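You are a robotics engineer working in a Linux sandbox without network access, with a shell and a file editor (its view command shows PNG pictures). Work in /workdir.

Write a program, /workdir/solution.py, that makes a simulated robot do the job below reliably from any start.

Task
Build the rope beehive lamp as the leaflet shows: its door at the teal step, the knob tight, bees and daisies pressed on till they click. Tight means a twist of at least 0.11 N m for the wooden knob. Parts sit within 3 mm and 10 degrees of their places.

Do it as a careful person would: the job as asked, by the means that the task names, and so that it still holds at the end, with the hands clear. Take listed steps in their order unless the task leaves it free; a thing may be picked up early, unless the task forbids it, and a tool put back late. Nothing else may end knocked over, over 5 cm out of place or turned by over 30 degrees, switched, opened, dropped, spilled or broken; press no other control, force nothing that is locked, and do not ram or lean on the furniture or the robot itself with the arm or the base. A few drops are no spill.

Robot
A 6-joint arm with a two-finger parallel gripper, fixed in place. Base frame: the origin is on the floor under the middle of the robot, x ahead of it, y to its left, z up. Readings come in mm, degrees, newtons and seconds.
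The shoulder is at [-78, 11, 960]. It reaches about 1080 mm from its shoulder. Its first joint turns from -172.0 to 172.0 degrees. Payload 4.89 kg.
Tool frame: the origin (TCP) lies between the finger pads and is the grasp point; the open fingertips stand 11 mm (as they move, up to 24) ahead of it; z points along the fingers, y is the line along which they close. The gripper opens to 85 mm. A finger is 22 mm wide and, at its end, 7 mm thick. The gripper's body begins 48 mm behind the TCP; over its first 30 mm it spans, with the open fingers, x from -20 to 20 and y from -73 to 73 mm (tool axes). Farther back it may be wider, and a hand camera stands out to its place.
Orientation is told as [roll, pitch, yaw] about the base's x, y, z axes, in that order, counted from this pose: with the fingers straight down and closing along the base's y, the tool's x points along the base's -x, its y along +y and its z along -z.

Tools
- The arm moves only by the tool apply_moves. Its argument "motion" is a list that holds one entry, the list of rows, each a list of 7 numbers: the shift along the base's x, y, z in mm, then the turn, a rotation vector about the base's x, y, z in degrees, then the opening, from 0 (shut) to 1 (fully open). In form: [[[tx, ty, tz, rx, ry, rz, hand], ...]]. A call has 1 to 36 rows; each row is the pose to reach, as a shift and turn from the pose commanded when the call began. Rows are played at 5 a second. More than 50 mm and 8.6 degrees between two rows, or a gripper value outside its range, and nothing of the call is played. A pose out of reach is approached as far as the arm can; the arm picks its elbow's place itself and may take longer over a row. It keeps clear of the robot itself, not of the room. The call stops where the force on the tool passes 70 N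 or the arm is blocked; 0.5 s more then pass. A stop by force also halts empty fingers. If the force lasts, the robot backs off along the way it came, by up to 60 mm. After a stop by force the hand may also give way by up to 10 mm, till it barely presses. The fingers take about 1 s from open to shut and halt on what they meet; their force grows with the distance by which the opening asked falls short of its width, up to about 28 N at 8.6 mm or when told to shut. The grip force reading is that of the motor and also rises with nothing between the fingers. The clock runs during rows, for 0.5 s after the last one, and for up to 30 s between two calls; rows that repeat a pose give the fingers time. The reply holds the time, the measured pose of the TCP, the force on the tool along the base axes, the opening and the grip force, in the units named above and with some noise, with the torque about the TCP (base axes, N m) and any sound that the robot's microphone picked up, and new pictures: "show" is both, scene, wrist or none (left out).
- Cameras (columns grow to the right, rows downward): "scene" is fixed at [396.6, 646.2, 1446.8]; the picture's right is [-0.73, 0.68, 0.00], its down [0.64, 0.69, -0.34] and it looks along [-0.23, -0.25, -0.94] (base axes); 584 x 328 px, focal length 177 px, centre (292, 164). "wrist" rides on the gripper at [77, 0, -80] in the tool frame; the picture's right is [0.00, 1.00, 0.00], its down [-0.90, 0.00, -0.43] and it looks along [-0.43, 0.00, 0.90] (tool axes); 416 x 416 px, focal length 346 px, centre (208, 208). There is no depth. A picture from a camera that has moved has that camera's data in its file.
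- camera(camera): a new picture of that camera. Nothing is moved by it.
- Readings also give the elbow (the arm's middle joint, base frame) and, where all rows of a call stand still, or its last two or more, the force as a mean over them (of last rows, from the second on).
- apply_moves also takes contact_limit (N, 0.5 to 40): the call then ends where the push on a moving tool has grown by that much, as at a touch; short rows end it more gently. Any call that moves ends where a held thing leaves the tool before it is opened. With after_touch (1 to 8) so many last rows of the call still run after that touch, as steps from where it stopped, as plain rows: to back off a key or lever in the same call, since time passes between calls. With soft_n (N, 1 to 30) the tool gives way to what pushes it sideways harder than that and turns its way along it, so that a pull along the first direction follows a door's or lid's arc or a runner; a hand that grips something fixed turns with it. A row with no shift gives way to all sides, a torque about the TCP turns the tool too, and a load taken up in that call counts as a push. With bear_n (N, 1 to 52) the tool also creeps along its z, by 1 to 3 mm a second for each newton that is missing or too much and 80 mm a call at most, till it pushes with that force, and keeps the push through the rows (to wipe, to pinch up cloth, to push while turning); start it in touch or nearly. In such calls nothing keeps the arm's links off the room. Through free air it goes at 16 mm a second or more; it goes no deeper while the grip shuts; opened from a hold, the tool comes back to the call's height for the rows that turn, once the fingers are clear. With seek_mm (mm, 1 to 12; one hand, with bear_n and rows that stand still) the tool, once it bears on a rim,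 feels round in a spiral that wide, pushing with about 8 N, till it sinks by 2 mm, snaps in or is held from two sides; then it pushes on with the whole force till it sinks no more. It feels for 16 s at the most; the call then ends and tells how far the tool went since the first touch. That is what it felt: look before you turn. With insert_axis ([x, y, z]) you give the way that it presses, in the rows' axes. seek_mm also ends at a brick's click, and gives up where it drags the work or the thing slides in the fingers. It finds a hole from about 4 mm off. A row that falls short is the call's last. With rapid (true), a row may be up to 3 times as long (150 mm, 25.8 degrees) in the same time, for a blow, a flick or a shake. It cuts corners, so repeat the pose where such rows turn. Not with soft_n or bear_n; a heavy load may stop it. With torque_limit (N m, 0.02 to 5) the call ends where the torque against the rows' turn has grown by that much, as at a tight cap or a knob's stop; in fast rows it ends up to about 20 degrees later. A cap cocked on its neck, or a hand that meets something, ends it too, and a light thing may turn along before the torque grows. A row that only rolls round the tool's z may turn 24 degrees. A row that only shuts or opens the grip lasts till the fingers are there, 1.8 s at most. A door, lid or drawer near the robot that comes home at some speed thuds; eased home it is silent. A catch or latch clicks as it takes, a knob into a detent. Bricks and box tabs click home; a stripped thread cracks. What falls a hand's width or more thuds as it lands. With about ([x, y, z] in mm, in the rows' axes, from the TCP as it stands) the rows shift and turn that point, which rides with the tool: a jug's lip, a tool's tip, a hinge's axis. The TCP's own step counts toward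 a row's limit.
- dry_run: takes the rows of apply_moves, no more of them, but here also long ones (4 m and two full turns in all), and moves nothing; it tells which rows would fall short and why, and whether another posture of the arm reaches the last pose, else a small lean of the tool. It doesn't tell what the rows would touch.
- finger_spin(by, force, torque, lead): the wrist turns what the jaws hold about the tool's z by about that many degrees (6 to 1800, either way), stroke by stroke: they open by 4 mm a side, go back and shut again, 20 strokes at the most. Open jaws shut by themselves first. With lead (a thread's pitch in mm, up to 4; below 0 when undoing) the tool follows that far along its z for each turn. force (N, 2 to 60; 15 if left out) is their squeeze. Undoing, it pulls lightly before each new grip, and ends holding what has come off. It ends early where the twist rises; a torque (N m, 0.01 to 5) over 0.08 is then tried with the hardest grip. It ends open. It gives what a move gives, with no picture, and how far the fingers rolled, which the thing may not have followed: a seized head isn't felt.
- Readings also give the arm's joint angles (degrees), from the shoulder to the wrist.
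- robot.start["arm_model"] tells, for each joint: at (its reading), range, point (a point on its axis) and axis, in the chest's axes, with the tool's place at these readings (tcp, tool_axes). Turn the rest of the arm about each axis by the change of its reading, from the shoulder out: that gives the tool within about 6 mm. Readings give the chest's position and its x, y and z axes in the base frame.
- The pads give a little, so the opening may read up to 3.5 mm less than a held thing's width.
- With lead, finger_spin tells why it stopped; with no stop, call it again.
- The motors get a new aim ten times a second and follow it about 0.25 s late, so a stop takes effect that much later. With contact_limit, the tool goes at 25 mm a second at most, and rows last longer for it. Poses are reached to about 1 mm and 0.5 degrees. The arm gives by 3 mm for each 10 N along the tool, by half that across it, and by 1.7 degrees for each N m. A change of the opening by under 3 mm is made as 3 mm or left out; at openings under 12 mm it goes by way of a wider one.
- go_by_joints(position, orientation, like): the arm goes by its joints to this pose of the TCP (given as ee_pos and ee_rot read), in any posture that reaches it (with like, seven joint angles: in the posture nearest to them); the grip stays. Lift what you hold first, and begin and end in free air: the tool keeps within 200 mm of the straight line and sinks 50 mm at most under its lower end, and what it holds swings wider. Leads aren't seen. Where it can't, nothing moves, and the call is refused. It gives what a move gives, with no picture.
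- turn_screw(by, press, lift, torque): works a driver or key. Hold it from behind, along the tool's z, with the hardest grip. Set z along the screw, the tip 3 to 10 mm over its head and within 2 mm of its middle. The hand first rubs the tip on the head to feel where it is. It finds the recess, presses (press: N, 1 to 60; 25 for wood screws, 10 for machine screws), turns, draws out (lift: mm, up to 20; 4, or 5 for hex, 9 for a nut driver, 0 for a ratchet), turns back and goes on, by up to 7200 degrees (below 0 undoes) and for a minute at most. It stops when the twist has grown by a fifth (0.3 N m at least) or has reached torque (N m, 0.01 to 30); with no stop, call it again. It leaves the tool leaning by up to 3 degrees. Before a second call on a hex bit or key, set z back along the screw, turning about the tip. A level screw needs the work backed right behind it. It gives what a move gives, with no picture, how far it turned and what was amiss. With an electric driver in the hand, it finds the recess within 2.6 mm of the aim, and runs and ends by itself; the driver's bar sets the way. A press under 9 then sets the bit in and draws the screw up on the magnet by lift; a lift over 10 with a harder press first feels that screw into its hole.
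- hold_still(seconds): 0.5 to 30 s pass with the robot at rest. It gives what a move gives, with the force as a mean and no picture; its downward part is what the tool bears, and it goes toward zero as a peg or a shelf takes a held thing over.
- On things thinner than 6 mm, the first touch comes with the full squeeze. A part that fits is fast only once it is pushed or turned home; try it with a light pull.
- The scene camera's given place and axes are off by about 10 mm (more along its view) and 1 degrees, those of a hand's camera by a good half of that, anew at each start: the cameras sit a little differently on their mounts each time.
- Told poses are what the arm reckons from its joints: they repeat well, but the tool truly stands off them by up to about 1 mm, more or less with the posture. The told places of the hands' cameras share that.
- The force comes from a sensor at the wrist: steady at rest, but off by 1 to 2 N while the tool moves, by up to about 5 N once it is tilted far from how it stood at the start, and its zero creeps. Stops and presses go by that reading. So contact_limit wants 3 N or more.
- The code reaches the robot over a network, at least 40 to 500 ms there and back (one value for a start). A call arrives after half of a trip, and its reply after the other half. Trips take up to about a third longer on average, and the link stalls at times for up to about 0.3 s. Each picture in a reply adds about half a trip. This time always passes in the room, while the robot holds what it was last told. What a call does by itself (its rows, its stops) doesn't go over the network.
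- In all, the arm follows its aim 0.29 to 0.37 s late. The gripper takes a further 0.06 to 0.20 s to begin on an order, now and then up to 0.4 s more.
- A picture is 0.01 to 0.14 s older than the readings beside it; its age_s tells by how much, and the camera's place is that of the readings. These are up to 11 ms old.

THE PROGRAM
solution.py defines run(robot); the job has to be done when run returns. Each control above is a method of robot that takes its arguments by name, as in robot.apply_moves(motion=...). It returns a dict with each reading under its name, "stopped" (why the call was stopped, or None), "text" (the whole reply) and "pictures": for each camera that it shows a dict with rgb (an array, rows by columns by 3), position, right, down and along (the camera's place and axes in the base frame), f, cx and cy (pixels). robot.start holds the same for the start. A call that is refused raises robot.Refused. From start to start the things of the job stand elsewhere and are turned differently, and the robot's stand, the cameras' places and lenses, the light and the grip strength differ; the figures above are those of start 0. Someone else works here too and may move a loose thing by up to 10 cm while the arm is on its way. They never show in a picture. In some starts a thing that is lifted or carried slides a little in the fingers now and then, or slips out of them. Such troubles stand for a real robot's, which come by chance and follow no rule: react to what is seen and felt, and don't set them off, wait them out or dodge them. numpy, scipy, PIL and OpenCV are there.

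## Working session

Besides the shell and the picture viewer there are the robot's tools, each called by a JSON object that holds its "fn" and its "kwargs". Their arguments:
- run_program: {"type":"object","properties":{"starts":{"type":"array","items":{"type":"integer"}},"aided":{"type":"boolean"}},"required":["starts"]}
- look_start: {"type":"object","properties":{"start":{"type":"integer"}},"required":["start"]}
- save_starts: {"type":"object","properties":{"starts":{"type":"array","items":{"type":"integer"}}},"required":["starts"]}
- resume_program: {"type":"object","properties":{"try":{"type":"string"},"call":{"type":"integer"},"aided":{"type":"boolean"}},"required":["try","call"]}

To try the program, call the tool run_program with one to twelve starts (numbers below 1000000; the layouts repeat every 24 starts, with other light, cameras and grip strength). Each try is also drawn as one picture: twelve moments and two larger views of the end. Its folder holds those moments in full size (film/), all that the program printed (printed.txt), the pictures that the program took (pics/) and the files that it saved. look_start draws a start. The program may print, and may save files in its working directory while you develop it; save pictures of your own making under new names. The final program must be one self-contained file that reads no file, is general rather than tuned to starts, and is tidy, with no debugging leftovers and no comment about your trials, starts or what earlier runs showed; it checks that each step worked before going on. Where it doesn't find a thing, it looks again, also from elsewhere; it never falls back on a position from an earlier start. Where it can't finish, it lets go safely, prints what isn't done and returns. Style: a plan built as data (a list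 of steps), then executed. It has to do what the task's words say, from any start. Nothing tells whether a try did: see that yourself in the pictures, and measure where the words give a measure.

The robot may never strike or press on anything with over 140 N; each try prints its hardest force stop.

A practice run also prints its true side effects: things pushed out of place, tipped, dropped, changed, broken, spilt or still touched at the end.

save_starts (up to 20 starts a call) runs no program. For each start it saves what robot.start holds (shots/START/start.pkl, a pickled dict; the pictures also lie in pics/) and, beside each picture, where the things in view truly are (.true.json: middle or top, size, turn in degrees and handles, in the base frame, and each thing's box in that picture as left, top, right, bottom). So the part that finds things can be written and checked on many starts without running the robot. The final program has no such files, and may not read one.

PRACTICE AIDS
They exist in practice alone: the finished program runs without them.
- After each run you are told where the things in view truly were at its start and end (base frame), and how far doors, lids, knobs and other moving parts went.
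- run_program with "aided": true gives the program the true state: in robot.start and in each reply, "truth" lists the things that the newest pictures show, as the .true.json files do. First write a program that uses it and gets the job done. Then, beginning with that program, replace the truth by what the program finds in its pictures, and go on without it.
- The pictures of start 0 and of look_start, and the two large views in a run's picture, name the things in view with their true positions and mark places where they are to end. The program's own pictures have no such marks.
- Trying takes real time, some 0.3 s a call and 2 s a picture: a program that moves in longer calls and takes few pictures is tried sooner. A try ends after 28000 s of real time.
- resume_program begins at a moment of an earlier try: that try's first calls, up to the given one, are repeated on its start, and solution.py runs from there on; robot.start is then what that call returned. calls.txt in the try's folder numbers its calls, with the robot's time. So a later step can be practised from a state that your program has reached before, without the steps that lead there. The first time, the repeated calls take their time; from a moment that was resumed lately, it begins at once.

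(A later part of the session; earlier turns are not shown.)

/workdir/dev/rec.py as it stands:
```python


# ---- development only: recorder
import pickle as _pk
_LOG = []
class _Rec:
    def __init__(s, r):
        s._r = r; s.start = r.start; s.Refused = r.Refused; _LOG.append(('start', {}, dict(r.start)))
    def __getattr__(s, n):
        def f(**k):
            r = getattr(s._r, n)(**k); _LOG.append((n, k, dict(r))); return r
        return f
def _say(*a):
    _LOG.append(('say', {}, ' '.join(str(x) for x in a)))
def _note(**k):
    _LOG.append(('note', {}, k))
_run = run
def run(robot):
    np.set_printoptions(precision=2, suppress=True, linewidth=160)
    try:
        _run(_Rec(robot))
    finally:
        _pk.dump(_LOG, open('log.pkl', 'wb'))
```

```bash
cd /workdir && ls -la && wc -l src/*.py && cat build.sh && cat src/a_kit.py
```

```text
total 3908
drwxr-xr-x 10 agent agent    4096 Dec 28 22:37 .
drwxr-xr-x 22 root  root     4096 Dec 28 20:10 ..
drwxr-xr-x  2 agent agent    4096 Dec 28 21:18 __pycache__
-rwxr-xr-x  1 agent agent     128 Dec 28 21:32 build.sh
drwxr-xr-x  2 agent agent    4096 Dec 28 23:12 dev
-rw-r--r--  1 agent agent 1524077 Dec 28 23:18 m.png
-rw-r--r--  1 agent agent 2336551 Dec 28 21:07 m0.png
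drwxr-xr-x  2 agent agent    4096 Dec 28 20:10 pics
drwxr-xr-x 28 agent agent    4096 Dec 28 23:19 runs
drwxr-xr-x 26 agent agent    4096 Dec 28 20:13 shots
-rw-r--r--  1 agent agent   81958 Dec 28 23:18 solution.py
drwxr-xr-x  2 agent agent    4096 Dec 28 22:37 src
drwxr-xr-x  2 agent agent    4096 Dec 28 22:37 src_v1
drwxr-xr-x  3 agent agent    4096 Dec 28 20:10 start0
-rw-r--r--  1 agent agent     814 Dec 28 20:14 tl.py
  165 src/a_kit.py
  231 src/b_fit.py
  159 src/c_find.py
  113 src/c_stray.py
  166 src/d_arm.py
  739 src/e_job.py
 1573 total
#!/bin/sh
cd /workdir; for f in src/*.py $1 dev/rec.py; do cat $f; echo; echo; done > solution.py; python3 -c "import solution"
"""Builds the rope beehive lamp as its leaflet shows.

Lengths are in mm, angles in degrees. A pose is a 4x4 matrix. A part's frame lies in the middle of
its underside. The base's frame lies at the foot of the post, with the teal step towards -y.
"""
from contextlib import suppress
from dataclasses import dataclass

import cv2
import numpy as np
from scipy import ndimage
from scipy.optimize import least_squares
from scipy.spatial import Delaunay
from scipy.spatial.transform import Rotation


# ---------------------------------------------------------------- the kit and the plan

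BASE_RADIUS, BASE_HEIGHT, WOOD_RADIUS = 108.0, 32.0, 103.9
STEP_Y, STEP_HALF, STEP_HEIGHT = -76.0, (17.0, 10.0), 2.9
POST_HEIGHT, STUD_HEIGHT = 107.0, 117.0
SOCKET_RADIUS, SOCKET_DEPTH = 14.3, 5.0
PIN_HEIGHT = 6.5
COIL_HEIGHT, ROPE_RADIUS, HUB_HALF, HOLE_HALF = 15.5, 8.0, 11.0, 6.45
SOCKETS = [(0.0, 30.0), (0.0, -30.0)]
PEGS = [(-53.56, -68.56), (53.56, -68.56)]
STEMS = [(-86.15, -12.11, 30.0), (86.15, -12.11, 45.0), (66.65, 55.92, 70.0)]
KNOB_TORQUE, THREAD_PITCH = 0.11, 1.0


@dataclass(frozen=True)
class Kind:
    """A kind of part, and how the fingers take it."""
    name: str
    family: str
    radius: float
    height: float
    width: float        # between the pads
    tips: float         # height of the fingertips over the part's underside
    gape: float         # opening on the way down
    squeeze: float      # opening asked for to grip it
    symmetry: int       # like positions in one turn; 0 for a round part


LIGHT = Kind("tea light", "light", 14, 32, 28, 9.5, 44, 25.5, 0)
DAISY = Kind("daisy", "daisy", 19, 15, 15, 5.0, 30, 12, 10)
BEE = Kind("bee", "bee", 16, 15, 19, 3.0, 32, 15.5, 1)
KNOB = Kind("knob", "knob", 14, 27, 28, 5.0, 44, 24.5, 0)
DOOR = Kind("door coil", "coil", 62, 16, 22, 7.0, 34, 0, 1)
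WIDE = Kind("wide coil", "coil", 60, 16, 22, 6.0, 34, 0, 2)
BROAD = Kind("broad coil", "coil", 55, 16, 22, 5.0, 34, 0, 2)
MIDDLE = Kind("middle coil", "coil", 48, 16, 22, 5.0, 32, 0, 2)
NARROW = Kind("narrow coil", "coil", 39, 16, 22, 9.0, 26.5, 0, 2)
TOP = Kind("top coil", "coil", 29, 16, 57, 3.5, 72, 54, 2)
COILS = [DOOR, DOOR, WIDE, BROAD, MIDDLE, NARROW, TOP]


@dataclass(frozen=True)
class Step:
    """One part, the way it is fitted, and its seat in the base's frame."""
    name: str
    kind: Kind
    action: str
    seat: tuple


PLAN = [
    Step("rear tea light", LIGHT, "set_in", (*SOCKETS[0], -SOCKET_DEPTH)),
    Step("front tea light", LIGHT, "set_in", (*SOCKETS[1], -SOCKET_DEPTH)),
    Step("left daisy", DAISY, "press_on", (*PEGS[0], 0.0)),
    Step("right daisy", DAISY, "press_on", (*PEGS[1], 0.0)),
    *[Step(f"{kind.name} (layer {n + 1})", kind, "set_in", (0.0, 0.0, n * COIL_HEIGHT))
      for n, kind in enumerate(COILS)],
    Step("knob", KNOB, "screw_on", (0.0, 0.0, len(COILS) * COIL_HEIGHT)),
    Step("bee on the short stem", BEE, "press_on", STEMS[0]),
    Step("bee on the middle stem", BEE, "press_on", STEMS[1]),
    Step("bee on the tall stem", BEE, "press_on", STEMS[2]),
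]


class Trouble(Exception):
    """Something did not go as planned."""


# ---------------------------------------------------------------- geometry

def pose(position=(0, 0, 0), turn=(0, 0, 0)):
    """The pose with this origin and this rotation vector."""
    result = np.eye(4)
    result[:3, :3] = Rotation.from_rotvec(np.asarray(turn, float), degrees=True).as_matrix()
    result[:3, 3] = position
    return result


def flat(position, yaw=0.0):
    return pose(position, (0, 0, yaw))


def raised(frame, height):
    return pose((0, 0, height)) @ frame


def inv(frame):
    return np.linalg.inv(frame)


def carry(frame, points):
    return np.asarray(points, float) @ frame[:3, :3].T + frame[:3, 3]


def turn_of(frame):
    return Rotation.from_matrix(frame[:3, :3]).as_rotvec(degrees=True)


def yaw_of(frame):
    return np.degrees(np.arctan2(frame[1, 0], frame[0, 0]))


def tilt_of(frame):
    return np.degrees(np.arccos(np.clip(frame[2, 2], -1, 1)))


def wrap(angle, period=360.0):
    return (angle + period / 2) % period - period / 2


def bearing(vector):
    return np.degrees(np.arctan2(vector[1], vector[0]))


def towards(angle):
    return np.array([np.cos(np.radians(angle)), np.sin(np.radians(angle)), 0.0])


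def apart(a, b):
    """The level distance between places."""
    return np.linalg.norm(np.asarray(a)[..., :2] - np.asarray(b)[..., :2], axis=-1)


def gap(a, b):
    """The level distance between the origins of two poses."""
    return apart(a[:3, 3], b[:3, 3])


def hand(position, heading, lean=0.0):
    """A tool pose, fingers down. The camera looks towards `heading`; `lean` swings the tips that way."""
    return flat(position, heading) @ pose(turn=(0, 180 - lean, 0))


def circle(radius, z=0.0, centre=(0, 0), count=32):
    angles = np.arange(count) * 2 * np.pi / count
    return np.stack([centre[0] + radius * np.cos(angles), centre[1] + radius * np.sin(angles),
                     np.full(count, float(z))], 1)


def oblong(half_x, half_y, z, centre=(0, 0)):
    return np.array([(centre[0] + i * half_x, centre[1] + j * half_y, z)
                     for i, j in ((-1, -1), (1, -1), (1, 1), (-1, 1))], float)


def turned(profile, centre=(0, 0)):
    """Points on the round body with this (radius, height) profile."""
    return np.vstack([circle(radius, z, centre) for radius, z in profile])
```

```bash
cd /workdir && cat src/b_fit.py
```

```text
# ---------------------------------------------------------------- outlines of the parts

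BRIGHT, DARK = (0.33, 0.33, 0.33), (-0.33, -0.33, -0.33)
YELLOW, TEAL, GREEN = (0.5, 0.5, -1.0), (-0.5, 0.0, 0.5), (-1.0, 1.0, 0.0)
RED, NOT_RED, BLUE, NOT_BLUE = (1.0, 0, 0), (-1.0, 0, 0), (0, 0, 1.0), (0, 0, -1.0)


@dataclass
class Outline:
    """An edge in the picture: a level loop, or the silhouette of a convex solid."""
    points: np.ndarray
    colour: tuple       # the mix of red, green and blue that is higher inside than outside; None for any change
    count: int
    solid: bool = False
    depth: float = 0.0  # of the wall under a loop, whose foot is the edge on the camera's side


def petals(z):
    return np.where(np.arange(20)[:, None] % 2, circle(14.6, z, count=20), circle(19.2, z, count=20))


def wing(side):
    return carry(flat((-1.1, 4.86 * side, 14.9), -27 * side), circle(1) * (7.55, 3.6, 0))


BEE_BODY = turned([(1, 0), (1, 9.9), (0.8, 12.4), (0.47, 14)]) * (15.9, 8.35, 1)
KNOB_BODY = turned([(11, 0), (14, 4), (14, 16.3), (9.9, 24.3), (4.7, 27)])
OUTLINES = {
    "light": [Outline(turned([(2.4, 19.2), (3.9, 24), (0.8, 32.2)]), YELLOW, 40, True),
              Outline(circle(14.05, 19.2), BRIGHT, 40)],
    "daisy": [Outline(turned([(7.45, 3.2), (7.45, 11.4), (5.1, 14.9)]), YELLOW, 60, True),
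              Outline(petals(3.2), BLUE, 60)],
    "bee": [Outline(BEE_BODY, NOT_BLUE, 50, True), Outline(wing(1), BLUE, 30), Outline(wing(-1), BLUE, 30)],
    "knob": [Outline(KNOB_BODY, (0.2, -0.4, -0.6), 80, True)],
    "coil": [Outline(oblong(HUB_HALF, HUB_HALF, COIL_HEIGHT), RED, 48),
             Outline(oblong(HOLE_HALF, HOLE_HALF, COIL_HEIGHT), NOT_RED, 40)],
}


def close_outlines(kind):
    """The outlines of a part in the fingers, whose shade may turn any contrast round."""
    first, *others = OUTLINES[kind.family]
    if kind is LIGHT:
        body = turned([(12.5, 0), (14, 1.5), (14, 18.7), (13.3, 20)])
        return [first, Outline(circle(13.3, 20), None, 30), Outline(body, None, 60, True)]
    if kind is DAISY:
        return [first, Outline(circle(5.1, 14.9), None, 24), Outline(petals(3.2), None, 100, depth=3.0)]
    outlines = [Outline(outline.points, None, outline.count, outline.solid) for outline in (first, *others)]
    if kind.family == "coil":
        angles = np.radians(np.arange(-60, 61, 20))
        ring = turned(zip(kind.radius - ROPE_RADIUS * (1 - np.cos(angles)), ROPE_RADIUS * (1 + np.sin(angles))))
        outlines.append(Outline(ring, None, 60, True))
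    return outlines


BASE_OUTLINES = [
    Outline(circle(WOOD_RADIUS, count=120), BRIGHT, 160),
    Outline(oblong(*STEP_HALF, STEP_HEIGHT, (0, STEP_Y)), TEAL, 48),
    *[Outline(turned([(3.9, 0), (3.9, z)], (x, y)), GREEN, 24, True) for x, y, z in STEMS],
]
SOCKET_OUTLINES = [Outline(circle(SOCKET_RADIUS, 0, centre), DARK, 36) for centre in SOCKETS]
PEG_OUTLINES = [Outline(turned([(1.85, 0), (1.85, 4.5), (0.6, PIN_HEIGHT)], centre), NOT_BLUE, 16, True)
                for centre in PEGS]


# ---------------------------------------------------------------- pictures

def tip_reach(opening):
    """How far the fingertips stand ahead of the TCP at this opening."""
    return 11 + 0.93 * (np.sqrt(57.15 ** 2 - (opening / 2 - 4.9) ** 2) - 43.0)


def finger_blocks(opening):
    """The pads and links of both fingers as boxes (low corner, high corner) in the tool's frame."""
    tip, inner = tip_reach(opening), opening / 2
    one = [((-11, inner, tip - 38), (11, inner + 8, tip)),
           ((-14, inner + 3, tip - 42), (14, inner + 20, tip - 20)),
           ((-20, inner + 3, tip - 62), (20, inner + 32, tip - 40))]
    other = [((low[0], -high[1], low[2]), (high[0], -low[1], high[2])) for low, high in one]
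    return np.array(one + other, float)


def camera_of(picture):
    axes = np.stack([picture["right"], picture["down"], picture["along"]], 1)
    return pose(picture["position"], Rotation.from_matrix(axes).as_rotvec(degrees=True))


class View:
    """A picture with the pose of its camera; for the hand camera, also the tool's."""

    def __init__(self, picture, tool=None, mount=None, opening=None):
        self.rgb = np.asarray(picture["rgb"], np.float32)
        self.focal = picture["f"]
        self.centre = np.array([picture["cx"], picture["cy"]]) - 0.5
        self.size = np.array(self.rgb.shape[1::-1])
        self.tool = tool
        self.camera = camera_of(picture) if tool is None else tool @ mount
        self.mask = np.zeros(self.rgb.shape[:2], np.uint8)
        for low, high in finger_blocks(opening) if tool is not None else ():
            corners = [oblong(*(high - low)[:2] / 2, z, (high + low)[:2] / 2) for z in (low[2], high[2])]
            self.hide(carry(tool, np.vstack(corners)))

    def project(self, points):
        local = carry(inv(self.camera), points)
        return self.centre + self.focal * local[..., :2] / np.maximum(local[..., 2:], 1.0)

    def on_level(self, pixels, z):
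        """Where the rays of these pixels meet the height z."""
        slopes = (np.asarray(pixels, float) - self.centre) / self.focal
        rays = np.concatenate([slopes, np.ones_like(slopes[..., :1])], -1) @ self.camera[:3, :3].T
        return self.camera[:3, 3] + rays * (z - self.camera[2, 3]) / np.minimum(rays[..., 2:], -1e-3)

    def hide(self, points):
        """Marks what lies behind the convex body with these corners as unseen."""
        hull = cv2.convexHull(np.clip(self.project(points), -5000, 5000).round().astype(np.int32))
        cv2.fillConvexPoly(self.mask, hull, 1)

    def sees(self, pixels, margin=3):
        inside = ((pixels >= margin) & (pixels < self.size - 1 - margin)).all(-1)
        at = np.clip(pixels, 0, self.size - 1).round().astype(int)
        return inside & (self.mask[at[..., 1], at[..., 0]] == 0)

    def sample(self, pixels, method=cv2.INTER_LINEAR):
        grid = np.asarray(pixels, np.float32).reshape(-1, pixels.shape[-2], 2)
        colours = cv2.remap(self.rgb, grid, None, method, borderMode=cv2.BORDER_REPLICATE)
        return colours.reshape(*pixels.shape[:-1], 3)


def trace(view, outline, frame):
    """Points along an outline as this view sees it, with their pixels and outward normals."""
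    corners = outline.points
    pixels = view.project(carry(frame, corners))
    if outline.solid:
        order = cv2.convexHull(pixels.astype(np.float32), returnPoints=False)[:, 0]
        corners, pixels = corners[order], pixels[order]
    sides = np.roll(pixels, -1, 0) - pixels
    lengths = np.linalg.norm(sides, axis=1) + 1e-9
    ends = np.cumsum(lengths)
    along = (np.arange(outline.count) + 0.5) * ends[-1] / outline.count
    side = np.searchsorted(ends, along)
    back = ((ends[side] - along) / lengths[side])[:, None]
    points = corners[side] * back + np.roll(corners, -1, 0)[side] * (1 - back)
    sense = np.sign(np.sum(pixels[:, 0] * sides[:, 1] - pixels[:, 1] * sides[:, 0]))
    normals = sense * sides[side, ::-1] * (1, -1) / lengths[side, None]
    feet = points - (0, 0, outline.depth)
    tops, bottoms = view.project(carry(frame, points)), view.project(carry(frame, feet))
    facing = ((bottoms - tops) * normals).sum(1, keepdims=True) > 0
    return np.where(facing, feet, points), np.where(facing, bottoms, tops), normals


def find_edges(view, outlines, frame, reach):
    """Looks up to `reach` pixels across the outlines for their edges.

    Gives the outlines' points, the edges' pixels, the normals, and the number of points in view.
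    """
    offsets = np.arange(-reach - 1, reach + 1.01, 0.5)
    found, in_view = [], 0
    for outline in outlines:
        points, pixels, normals = trace(view, outline, frame)
        lines = pixels[:, None] + normals[:, None] * offsets[:, None]
        colours = view.sample(lines, cv2.INTER_CUBIC)
        changes = colours[:, :-2] - colours[:, 2:]
        falls = changes @ outline.colour if outline.colour else np.sqrt(np.mean(changes ** 2, -1))
        peak = (falls[:, 1:-1] * (1 - 0.4 * (offsets[2:-2] / reach) ** 2)).argmax(1) + 1
        before, fall, after = (falls[np.arange(len(peak)), peak + k] for k in (-1, 0, 1))
        shift = np.clip((before - after) / (2 * np.minimum(before - 2 * fall + after, -1e-6)), -1, 1)
        edges = pixels + normals * (offsets[peak + 1] + shift / 2)[:, None]
        seen = view.sees(pixels)
        keep = seen & (fall > max(5.0, 0.25 * np.percentile(fall, 75)))
        in_view += seen.sum()
        found.append((points[keep], edges[keep], normals[keep]))
    return (*(np.vstack(column) for column in zip(*found)), in_view)


ON_TABLE = (20, 20, 0.01, 0.01, 0.01, 20)


def fit(view, outlines, start, slack=ON_TABLE, reaches=(8, 5, 3, 2)):
    """Moves a pose till the outlines lie on the picture's edges.

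    `slack` tells how far it may be off, along and about its own axes. Gives the pose and the share
    of the outlines that was confirmed.
    """
    change, frame, share = np.zeros(6), start, 0.0
    stiffness = np.diag(1 / np.square(slack))
    for reach in reaches:
        points, edges, normals, in_view = find_edges(view, outlines, frame, reach)
        if len(points) < 12:
            return start, 0.0
        for _ in range(5):
            in_camera = inv(view.camera) @ frame
            local = carry(in_camera, points)
            slopes = local[:, :2] / local[:, 2:]
            misses = ((edges - view.centre - view.focal * slopes) * normals).sum(1)
            pull = np.c_[normals, -(normals * slopes).sum(1)] * view.focal / local[:, 2:] @ in_camera[:3, :3]
            jacobian = np.c_[pull, np.radians(np.cross(points, pull))]
            weighted = jacobian.T / (1 + (misses / (reach / 4)) ** 2)
            change += np.linalg.solve(weighted @ jacobian + stiffness, weighted @ misses - stiffness @ change)
            frame = start @ pose(change[:3], change[3:])
        share = (abs(misses) < 0.9).sum() / max(in_view, 40)
    return frame, share


def calibrate(views, mount, base):
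    """Finds how the hand camera truly sits on its mount, from several views of the bare base.

    Gives the camera's pose on the tool, the base's pose and the worst view's median miss in pixels.
    """
    outlines = BASE_OUTLINES + SOCKET_OUTLINES
    sightings = []
    for view in views:
        view.camera = view.tool @ mount
        frame, _ = fit(view, outlines, base, (30, 30, 30, 2, 2, 10), (20, 12, 8, 5, 3, 2))
        sightings.append(find_edges(view, outlines, frame, 2)[:3])

    def misses(values):
        result = []
        for view, (points, edges, normals) in zip(views, sightings):
            view.camera = view.tool @ mount @ pose(values[:3], values[3:6])
            pixels = view.project(carry(flat(values[6:9], values[9]), points))
            result.append(((pixels - edges) * normals).sum(1))
        return result

    guess = np.r_[np.zeros(6), base[:3, 3], yaw_of(base)]
    for scale in (5.0, 0.5):
        guess = least_squares(lambda values: np.concatenate(misses(values)), guess,
                              loss="soft_l1", f_scale=scale).x
    worst = max(np.median(abs(miss)) if len(miss) > 60 else np.inf for miss in misses(guess))
    return mount @ pose(guess[:3], guess[3:6]), flat(guess[6:9], guess[9]), worst
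```

```bash
cd /workdir && cat src/c_find.py src/c_stray.py
```

```text
# ---------------------------------------------------------------- finding things

# Colours as multiples of the table's grey.
TABLE, SHADE, WHITE, BLACK = (1.0, 1.0, 1.0), (0.85, 0.85, 0.85), (1.35, 1.35, 1.35), (0.4, 0.38, 0.36)
GOLD, AMBER, WALNUT = (1.35, 1.1, 0.5), (0.9, 0.73, 0.48), (0.56, 0.42, 0.32)
ROPE, BEECH, SLICE, SKY = (1.0, 0.85, 0.58), (1.08, 0.98, 0.8), (1.35, 1.22, 0.92), (0.9, 1.15, 1.25)


@dataclass(eq=False)
class Part:
    kind: Kind
    frame: np.ndarray
    merit: float = 0.0


class Pattern:
    """Points on and round a thing, each with the colour that it shows."""

    def __init__(self, *patches):
        self.points = np.vstack([points for points, _ in patches]).astype(np.float32)
        self.colours = np.vstack([np.broadcast_to(colour, np.shape(points)) for points, colour in patches])
        self.colours = self.colours.astype(np.float32)

    def likeness(self, view, places, yaw):
        """How well the picture shows the thing at each of these places: 1 at best, 0 for a blank."""
        pixels = view.project(places[:, None] + carry(flat((0, 0, 0), yaw), self.points))
        seen = view.sees(pixels, 1)[..., None].astype(np.float32)
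        count = np.maximum(seen.sum(1, keepdims=True), 1)
        contrasts = []
        for colours in (view.sample(pixels), self.colours):
            relative = colours * count / np.maximum((colours * seen).sum(1, keepdims=True), 1e-3) - 1
            contrasts.append((relative - 0.6 * relative.mean(-1, keepdims=True)) * seen)
        shown, expected = contrasts
        scores = 2 * (shown * expected).sum((1, 2)) / ((shown ** 2 + expected ** 2).sum((1, 2)) + 1e-6)
        return np.where(seen.mean((1, 2)) > 0.8, scores, 0)

    def best(self, view, places, yaws):
        """The best likeness at each place, and the yaw that gives it."""
        scores = np.array([self.likeness(view, places, yaw) for yaw in yaws])
        return scores.max(0), np.asarray(yaws)[scores.argmax(0)]


def mirrored(points):
    return np.vstack([points, np.multiply(points, (1, -1, 1))])


def coil_pattern(kind):
    """A coil's ring, hub and spokes, with the table beside them."""
    middle = kind.radius - ROPE_RADIUS
    ring = np.vstack([circle(middle + side, ROPE_RADIUS, count=32) for side in (-5, 5)])
    door = (kind is DOOR) & (abs(ring[:, 0]) < 14) & (ring[:, 1] < 0)
    inside = circle(middle - 13, ROPE_RADIUS, count=32)
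    inside = inside[(abs(inside[:, 1]) > 9) & (middle > 30)]
    spoke = np.array([(x, 0, 15) for x in np.linspace(13, middle - ROPE_RADIUS, kind.radius // 7)])
    rim = np.vstack([oblong(8.8, 8.8, COIL_HEIGHT), circle(8.8, COIL_HEIGHT, count=4)])
    return Pattern((ring[~door], ROPE), (np.vstack([ring[door]] * 3), SHADE), (inside, SHADE),
                   (circle(middle + 13, ROPE_RADIUS, count=32), SHADE), (oblong(3.5, 3.5, 14), BLACK),
                   (np.vstack([rim, spoke, spoke * (-1, 1, 1)]), BEECH))


PATTERNS = {
    LIGHT: Pattern((circle(10.5, 19.5, count=16), WHITE), (circle(1.2, 24, count=4), AMBER),
                   (circle(20, 19.5, count=16), TABLE)),
    DAISY: Pattern((circle(3.5, 13, count=8), GOLD), (circle(13, 3, count=10), WHITE),
                   (circle(23, 3, count=16), TABLE)),
    KNOB: Pattern((circle(4, 18, count=6), WALNUT), (circle(10, 14, count=12), WALNUT),
                  (circle(24, 12, count=16), SHADE)),
    BEE: Pattern((mirrored([(3.5, 2.8, 15), (1, 4, 15), (-2, 5.3, 15), (-5, 6.5, 15)]), WHITE),
                 (mirrored([(-9.7, 1, 13), (-9.7, 3.5, 12), (9.2, 1, 13), (9.2, 4, 12)]), GOLD),
                 (mirrored([(-14, 1, 11), (13.5, 1, 11), (13, 3, 10), (6.2, 6, 12)]), BLACK),
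                 (circle(1, 8, count=12) * (22, 15, 1), TABLE)),
    **{kind: coil_pattern(kind) for kind in COILS},
}
ANY_COIL = Pattern((circle(3, 14, count=6), BLACK), (circle(9.3, COIL_HEIGHT, count=12), BEECH))
BASE_PATTERN = Pattern(
    (np.vstack([oblong(x, 4, STEP_HEIGHT, (0, STEP_Y)) for x in (3, 7, 11)]), SKY),
    (circle(96, count=32), SLICE), (oblong(27, 4, 0, (0, STEP_Y)), SLICE),
    (circle(72, count=24)[circle(72, count=24)[:, 1] > -60], SLICE), (circle(122, count=32), SHADE))


def grid(middle, half, pitch):
    """Places on a level square round a point."""
    steps = np.arange(-half, half + pitch / 2, pitch)
    return middle + np.stack(np.meshgrid(steps, steps, [0.0]), -1).reshape(-1, 3)


def peaks(places, scores, least, spacing, count):
    """The indices of the best scores whose places lie apart from each other."""
    scores, chosen = scores.copy(), []
    while len(chosen) < count and len(scores) and scores.max() > least:
        chosen.append(scores.argmax())
        scores[np.linalg.norm(places - places[chosen[-1]], axis=1) < spacing] = -np.inf
    return chosen


def identify(view, kinds, place):
    """The part of one of these kinds that stands at about this place, or None."""
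    family = kinds[0].family
    yaws = {"coil": (0, 30, 60), "daisy": (0, 12, 24)}.get(family, (0,))
    if family == "bee":
        scores, yaws = PATTERNS[BEE].best(view, grid(place, 3, 1.5), np.arange(0, 360, 15))
        place, yaws = grid(place, 3, 1.5)[scores.argmax()], yaws[scores.argmax()] + np.array([0, 180])
    frame, share = max((fit(view, OUTLINES[family], flat(place, yaw), reaches=(5, 3, 2)) for yaw in yaws),
                       key=lambda result: result[1])
    yaws = yaw_of(frame) + np.arange(0, 360, 90 if family == "coil" else 360) if kinds[0].symmetry else [0.0]
    guesses = []
    for kind in kinds:
        (likeness,), (yaw,) = PATTERNS[kind].best(view, frame[None, :3, 3], yaws)
        guesses.append(Part(kind, flat(frame[:3, 3], yaw), likeness + share))
    best = max(guesses, key=lambda part: part.merit)
    return best if best.merit > 1.4 else None


def busy_places(view, level):
    """The places at this height where the view shows more than the bare table."""
    height = view.camera[2, 3] - level
    places = grid(np.r_[view.camera[:2, 3], level], 1.15 * height, 3.0)
    pixels = view.project(places + (0, 0, 10))
    window = np.ones((int(32 * view.focal / height),) * 2)
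    busy = cv2.morphologyEx(cv2.blur(view.rgb[..., 2], (3, 3)), cv2.MORPH_GRADIENT, window)
    columns, rows = np.clip(pixels, 0, view.size - 1).astype(int).T
    return places[view.sees(pixels, 8) & (busy[rows, columns] > 0.3 * view.rgb[rows, columns, 2])]


def find_parts(view, level):
    """The parts that this view shows standing at this height."""
    places = busy_places(view, level)
    searches = [(ANY_COIL, [0], COILS[1:]), (PATTERNS[BEE], range(0, 360, 60), [BEE])]
    searches += [(PATTERNS[kind], [0], [kind]) for kind in (LIGHT, DAISY, KNOB)]
    found = []
    for pattern, yaws, kinds in searches if len(places) else ():
        scores = pattern.best(view, places, yaws)[0]
        found += [identify(view, kinds, places[index]) for index in peaks(places, scores, 0.6, 15, 10)]
    return [part for part in found if part]


def find_base(view, levels):
    """Looks for the base by its teal step, with its top near one of these heights. Gives its pose or None."""
    teal = (view.rgb[..., 2] - view.rgb[..., 0]) / (view.rgb.sum(-1) + 60)
    spots = np.max([cv2.GaussianBlur(teal, (0, 0), size) - cv2.GaussianBlur(teal, (0, 0), 3 * size)
                    for size in (1.2, 3, 8)], 0)
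    rows, columns = np.nonzero((spots == cv2.dilate(spots, np.ones((5, 5)))) & (view.mask == 0))
    pixels = np.c_[columns, rows].astype(float)
    pixels = pixels[peaks(pixels, spots[rows, columns], 0.0, 6, 40)]
    steps = np.vstack([view.on_level(pixels, level) for level in levels])
    yaws = np.arange(0, 360, 8)
    places = np.vstack([steps - STEP_Y * towards(yaw + 90) for yaw in yaws])
    scores = np.concatenate([BASE_PATTERN.likeness(view, chunk, yaw)
                             for chunk, yaw in zip(np.split(places, len(yaws)), yaws)])
    slack = (30, 30, 30 if len(levels) > 1 else 0.01, 0.01, 0.01, 10)
    best, merit = None, 1.15
    for index in peaks(places, scores, 0.4, 30, 12):
        size = view.focal * BASE_RADIUS / np.linalg.norm(places[index] - view.camera[:3, 3])
        reaches = [reach for reach in (20, 12, 8, 5, 3, 2) if reach < max(4, size / 6)]
        base, share = fit(view, BASE_OUTLINES[:2], flat(places[index], yaws[index // len(steps)]), slack, reaches)
        likeness = BASE_PATTERN.likeness(view, base[None, :3, 3], yaw_of(base))[0]
        if share + likeness > merit:
            best, merit = flat(base[:3, 3], yaw_of(base)), share + likeness
    return best
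# ---------------------------------------------------------------- finding a part that has fallen

RESTS = {LIGHT: (0, 90, 135), DAISY: (0, 140, 180), KNOB: (0, 90, 116, 180), BEE: (0, 90, 180, -90)}  # about its x
CUBE = np.stack(np.meshgrid(*[(-1.0, 0.0, 1.0)] * 3), -1).reshape(-1, 3)


def pieces_of(kind, x, y, z):
    """Which of these points lie in each coloured piece of a part."""
    radius = np.hypot(x, y)
    if kind is LIGHT:
        return [((radius < 14) & (z < 20), WHITE), (radius < np.interp(z, (20, 24, 32), (2.4, 3.9, 0.8), 0), GOLD)]
    if kind is DAISY:
        return [((radius < 16.8 + 2.2 * np.cos(10 * np.arctan2(y, x))) & (z < 3), WHITE),
                (radius < np.interp(z, (3, 11.4, 15), (7.5, 7.5, 5.1), 0), GOLD)]
    if kind is KNOB:
        return [(radius < np.interp(z, (0, 4, 16.3, 24.3, 27), (11, 14, 14, 9.9, 4.7)), WALNUT),
                ((radius < 3.5) & (z < 2), BLACK)]
    if kind is BEE:
        body = np.hypot(x / 15.9, y / 8.35) < np.interp(z, (9.9, 12.4, 14), (1, 0.8, 0.47), right=0)
        stripes = np.digitize(x, (-11, -6, -3, 5, 8, 12)) % 2 == 1
        wing_x, wing_y = x + 1.1, abs(y) - 4.86
        wings = np.hypot((0.89 * wing_x - 0.45 * wing_y) / 7.55, (0.45 * wing_x + 0.89 * wing_y) / 3.6) < 1
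        return [(body, BLACK), (body & stripes, GOLD), (wings & (z > 13), WHITE)]
    middle = kind.radius - ROPE_RADIUS
    door = (kind is DOOR) & (abs(x) < 20) & (y < 0)
    square = np.maximum(abs(x), abs(y))
    return [((square < HUB_HALF) | ((abs(y) < 4) & (abs(x) < middle)), BEECH), (square < HOLE_HALF, BLACK),
            ((np.hypot(radius - middle, z - ROPE_RADIUS) < ROPE_RADIUS) & ~door, ROPE)]


class Figure:
    """The coloured surface of a part, to be compared with pictures in any attitude."""

    def __init__(self, kind):
        self.kind = kind
        self.pitch = 2.0 if kind.family == "coil" else 1.0
        across = np.arange(-kind.radius, kind.radius, self.pitch)
        cells = np.stack(np.meshgrid(across, across, np.arange(0, kind.height, self.pitch), indexing="ij"), -1)
        cells += self.pitch / 2
        colours = np.zeros(cells.shape)
        for inside, colour in pieces_of(kind, *np.moveaxis(cells, -1, 0)):
            colours[inside] = colour
        solid = colours.any(-1)
        skin = solid & ~ndimage.binary_erosion(solid)
        slopes = np.stack([ndimage.gaussian_filter(solid * -1.0, 1.2, order, mode="constant")
                           for order in np.eye(3, dtype=int)], -1)[skin]
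        self.points, self.colours = cells[skin], colours[skin]
        self.normals = slopes / (np.linalg.norm(slopes, axis=1, keepdims=True) + 1e-9)
        self.middle = np.array([0, 0, cells[solid][:, 2].mean()])

    def resting(self, roll):
        """Its pose when rolled about its x axis and laid down with its middle over the origin."""
        frame = pose(turn=(roll, 0, 0))
        frame[:3, 3] = -np.r_[carry(frame, self.middle)[:2], carry(frame, self.points)[:, 2].min() - self.pitch / 2]
        return frame

    def pattern(self, frame, eye, grain):
        """What it shows to an eye at this place, at points `grain` pitches apart."""
        points, size = carry(frame, self.points), grain * self.pitch
        axes = Rotation.align_vectors([eye - points.mean(0)], [(0, 0, 1)])[0].as_matrix()
        local = (points - eye) @ axes
        local[:, :2] *= local[:, 2].mean() / local[:, 2:]
        corner = local[:, :2].min(0) - 4 * size
        cells = ((local[:, :2] - corner) // size).astype(int)
        nearest = np.full(cells.max(0) + 5, -1)
        order = np.argsort(local[:, 2])
        nearest[tuple(cells[order].T)] = order
        shown = nearest[nearest >= 0]
        light = 0.58 + 0.47 * self.normals[shown] @ frame[2, :3]
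        distance = ndimage.distance_transform_edt(nearest < 0) * grain
        around = corner + (np.argwhere((distance > 0) & (distance < 4.5)) + 0.5) * size
        around = np.c_[around, np.full(len(around), local[:, 2].mean())] @ axes.T + eye
        return Pattern((points[shown], self.colours[shown] * light[:, None]), (around, SHADE))

    def match(self, views, frame, shifts, grain=2):
        """The best likeness among these shifts of a pose, and the shifted pose. The worst view counts by half."""
        scores = np.array([self.pattern(frame, view.camera[:3, 3], grain).likeness(view, shifts, 0) for view in views])
        scores = (scores.sum(0) - scores.min(0) / 2) / (len(views) - 0.5)
        return scores.max(), pose(shifts[scores.argmax()]) @ frame

    def search(self, view, places):
        """The best likeness at each place, over the ways it may lie, and the pose that gives the best of all."""
        results = []
        for roll in RESTS.get(self.kind, (0,)):
            rest = self.resting(roll)
            scores, yaws = self.pattern(rest, np.array([0, 0, 400.0]), 3).best(view, places, range(0, 360, 30))
            results.append((scores, flat(places[scores.argmax()], yaws[scores.argmax()]) @ rest))
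        return np.max([scores for scores, _ in results], 0), max(results, key=lambda result: result[0].max())[1]

    def refine(self, views, frame):
        """Shifts and turns a pose till it suits the views best. Gives the likeness and the pose."""
        for step, grain in ((4, 2), (4, 2), (3, 2), (2, 2), (2, 1.5), (1.5, 1.5), (1, 1.5), (0.7, 1.5)):
            about = pose(carry(frame, self.middle))
            turns = np.vstack([np.zeros(3), np.eye(3), -np.eye(3)]) * np.degrees(step / self.kind.radius)
            score, frame = max((self.match(views, about @ pose(turn=turn) @ inv(about) @ frame, step * CUBE, grain)
                                for turn in turns), key=lambda result: result[0])
        return score, frame

    def locate(self, views, near):
        """Finds the part within a few centimetres of a place, at any height and in any attitude."""
        frame = self.search(views[0], grid(near, 42, 3))[1]
        ray = views[0].camera[:3, 3] - frame[:3, 3]
        shifts = np.vstack([grid(ray * rise / ray[2], 3, 3) for rise in range(-36, 61, 4)])
        middle = carry(self.match(views, frame, shifts, 3)[1], self.middle)
        starts = [self.match(views, flat(middle, yaw) @ pose(turn=(roll, 0, 0)) @ pose(-self.middle), 1.5 * CUBE)
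                  for roll in RESTS.get(self.kind, (0,)) for yaw in range(0, 360, 30)
                  if yaw == 0 or roll % 180 or self.kind.symmetry]
        starts.sort(key=lambda start: -start[0])
        score, frame = max((self.refine(views, frame) for _, frame in starts[:5]), key=lambda result: result[0])
        return Part(self.kind, frame, score)


FIGURES = {kind: Figure(kind) for kind in PATTERNS}
```

```bash
cd /workdir && cat src/d_arm.py
```

```text
# ---------------------------------------------------------------- the arm

FULL_OPENING = 85.0
PALM_DEPTH = 48.0


class Arm:
    """Moves the tool and remembers the last readings."""

    def __init__(self, robot):
        self.robot = robot
        self.grip = 1.0
        self.sounds = ""
        self.dropped = False
        self.note(robot.start)
        self.aim = self.tool
        self.mount = inv(self.tool) @ camera_of(robot.start["pictures"]["wrist"])
        model = robot.start["arm_model"]
        points, axes = np.array(model["point"]), np.array(model["axis"])
        tcp, along = np.array(model["tcp"]), np.array(model["tool_axes"])[2]
        self.shoulder = np.array(robot.start["chest position"]) + points[0]
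        self.hand_length = (tcp - points[5]) @ along
        self.wrist_length = abs((tcp - points[5]) @ axes[5])
        self.offset = abs((tcp - points[0]) @ axes[1])
        self.span = sum(np.linalg.norm(np.cross(points[b] - points[a], axes[1])) for a, b in ((1, 3), (3, 4)))
        self.roll_limit = model["range"][6][1] - 4

    def note(self, reply):
        self.reply = reply
        self.tool = pose(reply["ee_pos"]) @ pose(turn=Rotation.from_euler(
            "xyz", reply["ee_rot"], degrees=True).as_rotvec(degrees=True)) @ hand((0, 0, 0), 0)
        self.opening = reply["opening"]
        self.force = np.array(reply.get("mean force", reply["contact_force"]))
        self.sounds += "".join(line for line in reply["text"].splitlines() if line.startswith("heard"))
        return reply

    def call(self, control, **arguments):
        try:
            return getattr(self.robot, control)(**arguments)
        except self.robot.Refused as refusal:
            raise Trouble(f"the robot refused a call: {refusal}") from refusal

    def wrist(self, tool):
        return tool[:3, 3] - self.hand_length * tool[:3, 2]

    def posture(self, tool):
        """The first joint's angle, the last joint's angle and the stretch left in the arm at a pose."""
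        wrist = self.wrist(tool) - self.shoulder
        swing = bearing(wrist) - np.degrees(np.arcsin(min(1, self.offset / np.hypot(*wrist[:2]))))
        outward = np.cross(tool[:3, 2], towards(swing + 90))
        outward /= np.linalg.norm(outward)
        wrist = wrist - self.wrist_length * outward
        roll = np.degrees(np.arctan2(tool[:3, 1] @ outward, -tool[:3, 0] @ outward))
        return swing, roll, self.span - np.hypot(wrist @ towards(swing), wrist[2])

    def reaches(self, tool, margin=10.0):
        _, roll, stretch = self.posture(tool)
        return stretch > margin and abs(roll) < self.roll_limit

    def within_reach(self, tool, margin=10.0):
        """The pose itself, or the nearest one towards the robot that the arm is long enough for."""
        inward = -towards(bearing(tool[:3, 3] - self.shoulder))
        for _ in range(200):
            if self.posture(tool)[2] > margin:
                break
            tool = pose(2 * inward) @ tool
        return tool

    def way(self, start, goal, pace):
        """Poses along the straight line, turning the way round that the last joint allows."""
        (swing_0, roll_0, _), (swing_1, roll_1, _) = self.posture(start), self.posture(goal)
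        spin = wrap(swing_1 - swing_0) - (roll_1 - roll_0)
        rest = turn_of(flat((0, 0, 0), -spin) @ goal @ inv(start))
        shift = goal[:3, 3] - start[:3, 3]
        count = int(np.ceil(max(np.linalg.norm(shift) / pace, (abs(spin) + np.linalg.norm(rest)) / 8, 1)))
        poses = []
        for share in np.arange(1, count + 1) / count:
            step = flat((0, 0, 0), spin * share) @ pose(turn=rest * share) @ start
            step[:3, 3] = start[:3, 3] + shift * share
            poses.append(self.within_reach(step, 3))
        return poses

    def play(self, poses, **options):
        """Plays these poses as the rows of one call, and keeps track of the commanded pose."""
        rows = [[*(step[:3, 3] - self.aim[:3, 3]), *turn_of(step @ inv(self.aim)), self.grip]
                for step in poses]
        stopped = self.note(self.call("apply_moves", motion=[np.array(rows).tolist()], **options))["stopped"]
        self.aim = self.tool if stopped or "bear_n" in options else poses[-1]
        if stopped and "left the tool" in stopped:
            self.dropped = True
            raise Trouble("the part slipped out of the fingers")
        return stopped

    def move(self, *goals, pace=45.0):
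        """Goes through free air by way of these poses and comes to rest at the last."""
        poses = []
        for goal in goals:
            poses += self.way(poses[-1] if poses else self.aim, goal, pace)
        while poses:
            count = 30
            while count > 1 and max(np.linalg.norm(turn_of(step @ inv(self.aim))) for step in poses[:count]) > 165:
                count -= 1
            rows, poses = poses[:count], poses[count:]
            stopped = self.play(rows if poses else rows + rows[-1:] * 2)
            if stopped:
                raise Trouble(f"a move was stopped: {stopped}")
        # The joints have some play, so a reading corrects the reckoned command only in part.
        miss = inv(self.aim) @ self.tool
        if np.linalg.norm(miss[:3, 3]) > 5:
            self.aim = self.tool
            raise Trouble("a move fell short")
        self.aim = self.aim @ pose(0.3 * miss[:3, 3], 0.3 * turn_of(miss))

    def feel(self, goal, limit=4.0, pace=2.0):
        """Goes slowly to a pose; tells whether a touch ended the move."""
        poses = self.way(self.aim, goal, pace)
        while poses:
            rows, poses = poses[:33], poses[33:]
            if self.play(rows if poses else rows + rows[-1:] * 2, contact_limit=limit):
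                return True
        return False

    def set_opening(self, opening):
        self.grip = float(np.clip(opening / FULL_OPENING, 0, 1))
        self.play([self.aim] * 3)

    def spin(self, **options):
        """Turns what the fingers hold; they end open."""
        reply = self.note(self.call("finger_spin", **options))
        self.aim, self.grip = self.tool, self.opening / FULL_OPENING
        return reply

    def twist(self):
        """The torque about the upright axis, as a mean of readings at rest."""
        return np.mean([self.note(self.call("hold_still", seconds=0.5))["wrist_torque"][2] for _ in range(3)])

    def look(self, camera="wrist"):
        picture = self.call("camera", camera=camera)["pictures"][camera]
        return View(picture, self.tool, self.mount, self.opening) if camera == "wrist" else View(picture)

    def hand_points(self, opening):
        """Points on the undersides of the fingers, the gripper's body and the camera, in the tool's frame."""
        span = 60 + 13 * opening / FULL_OPENING
        blocks = [*finger_blocks(opening),
                  ((-20, -span, -78), (20, span, -PALM_DEPTH)),
                  ((-40, -45, -150), (40, 45, -88)),
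                  (self.mount[:3, 3] - (26, 28, 40), self.mount[:3, 3] + (26, 28, 12))]
        return np.array([(x, y, high[2]) for low, high in blocks
                         for x in np.linspace(low[0], high[0], int((high[0] - low[0]) / 8) + 2)
                         for y in np.linspace(low[1], high[1], int((high[1] - low[1]) / 8) + 2)])


def beside(points, pillars):
    """The level distances from points to upright cylinders, given as (x, y, radius, top)."""
    return apart(points[..., None, :], pillars) - pillars[:, 2]


def clearance(points, pillars):
    return np.maximum(beside(points, pillars), points[:, 2:] - pillars[:, 3]).min()


def lift_needed(points, pillars, margin):
    """How far these points must rise to pass over the cylinders."""
    return np.where(beside(points, pillars) < margin, pillars[:, 3] + margin - points[:, 2:], -np.inf).max()
```

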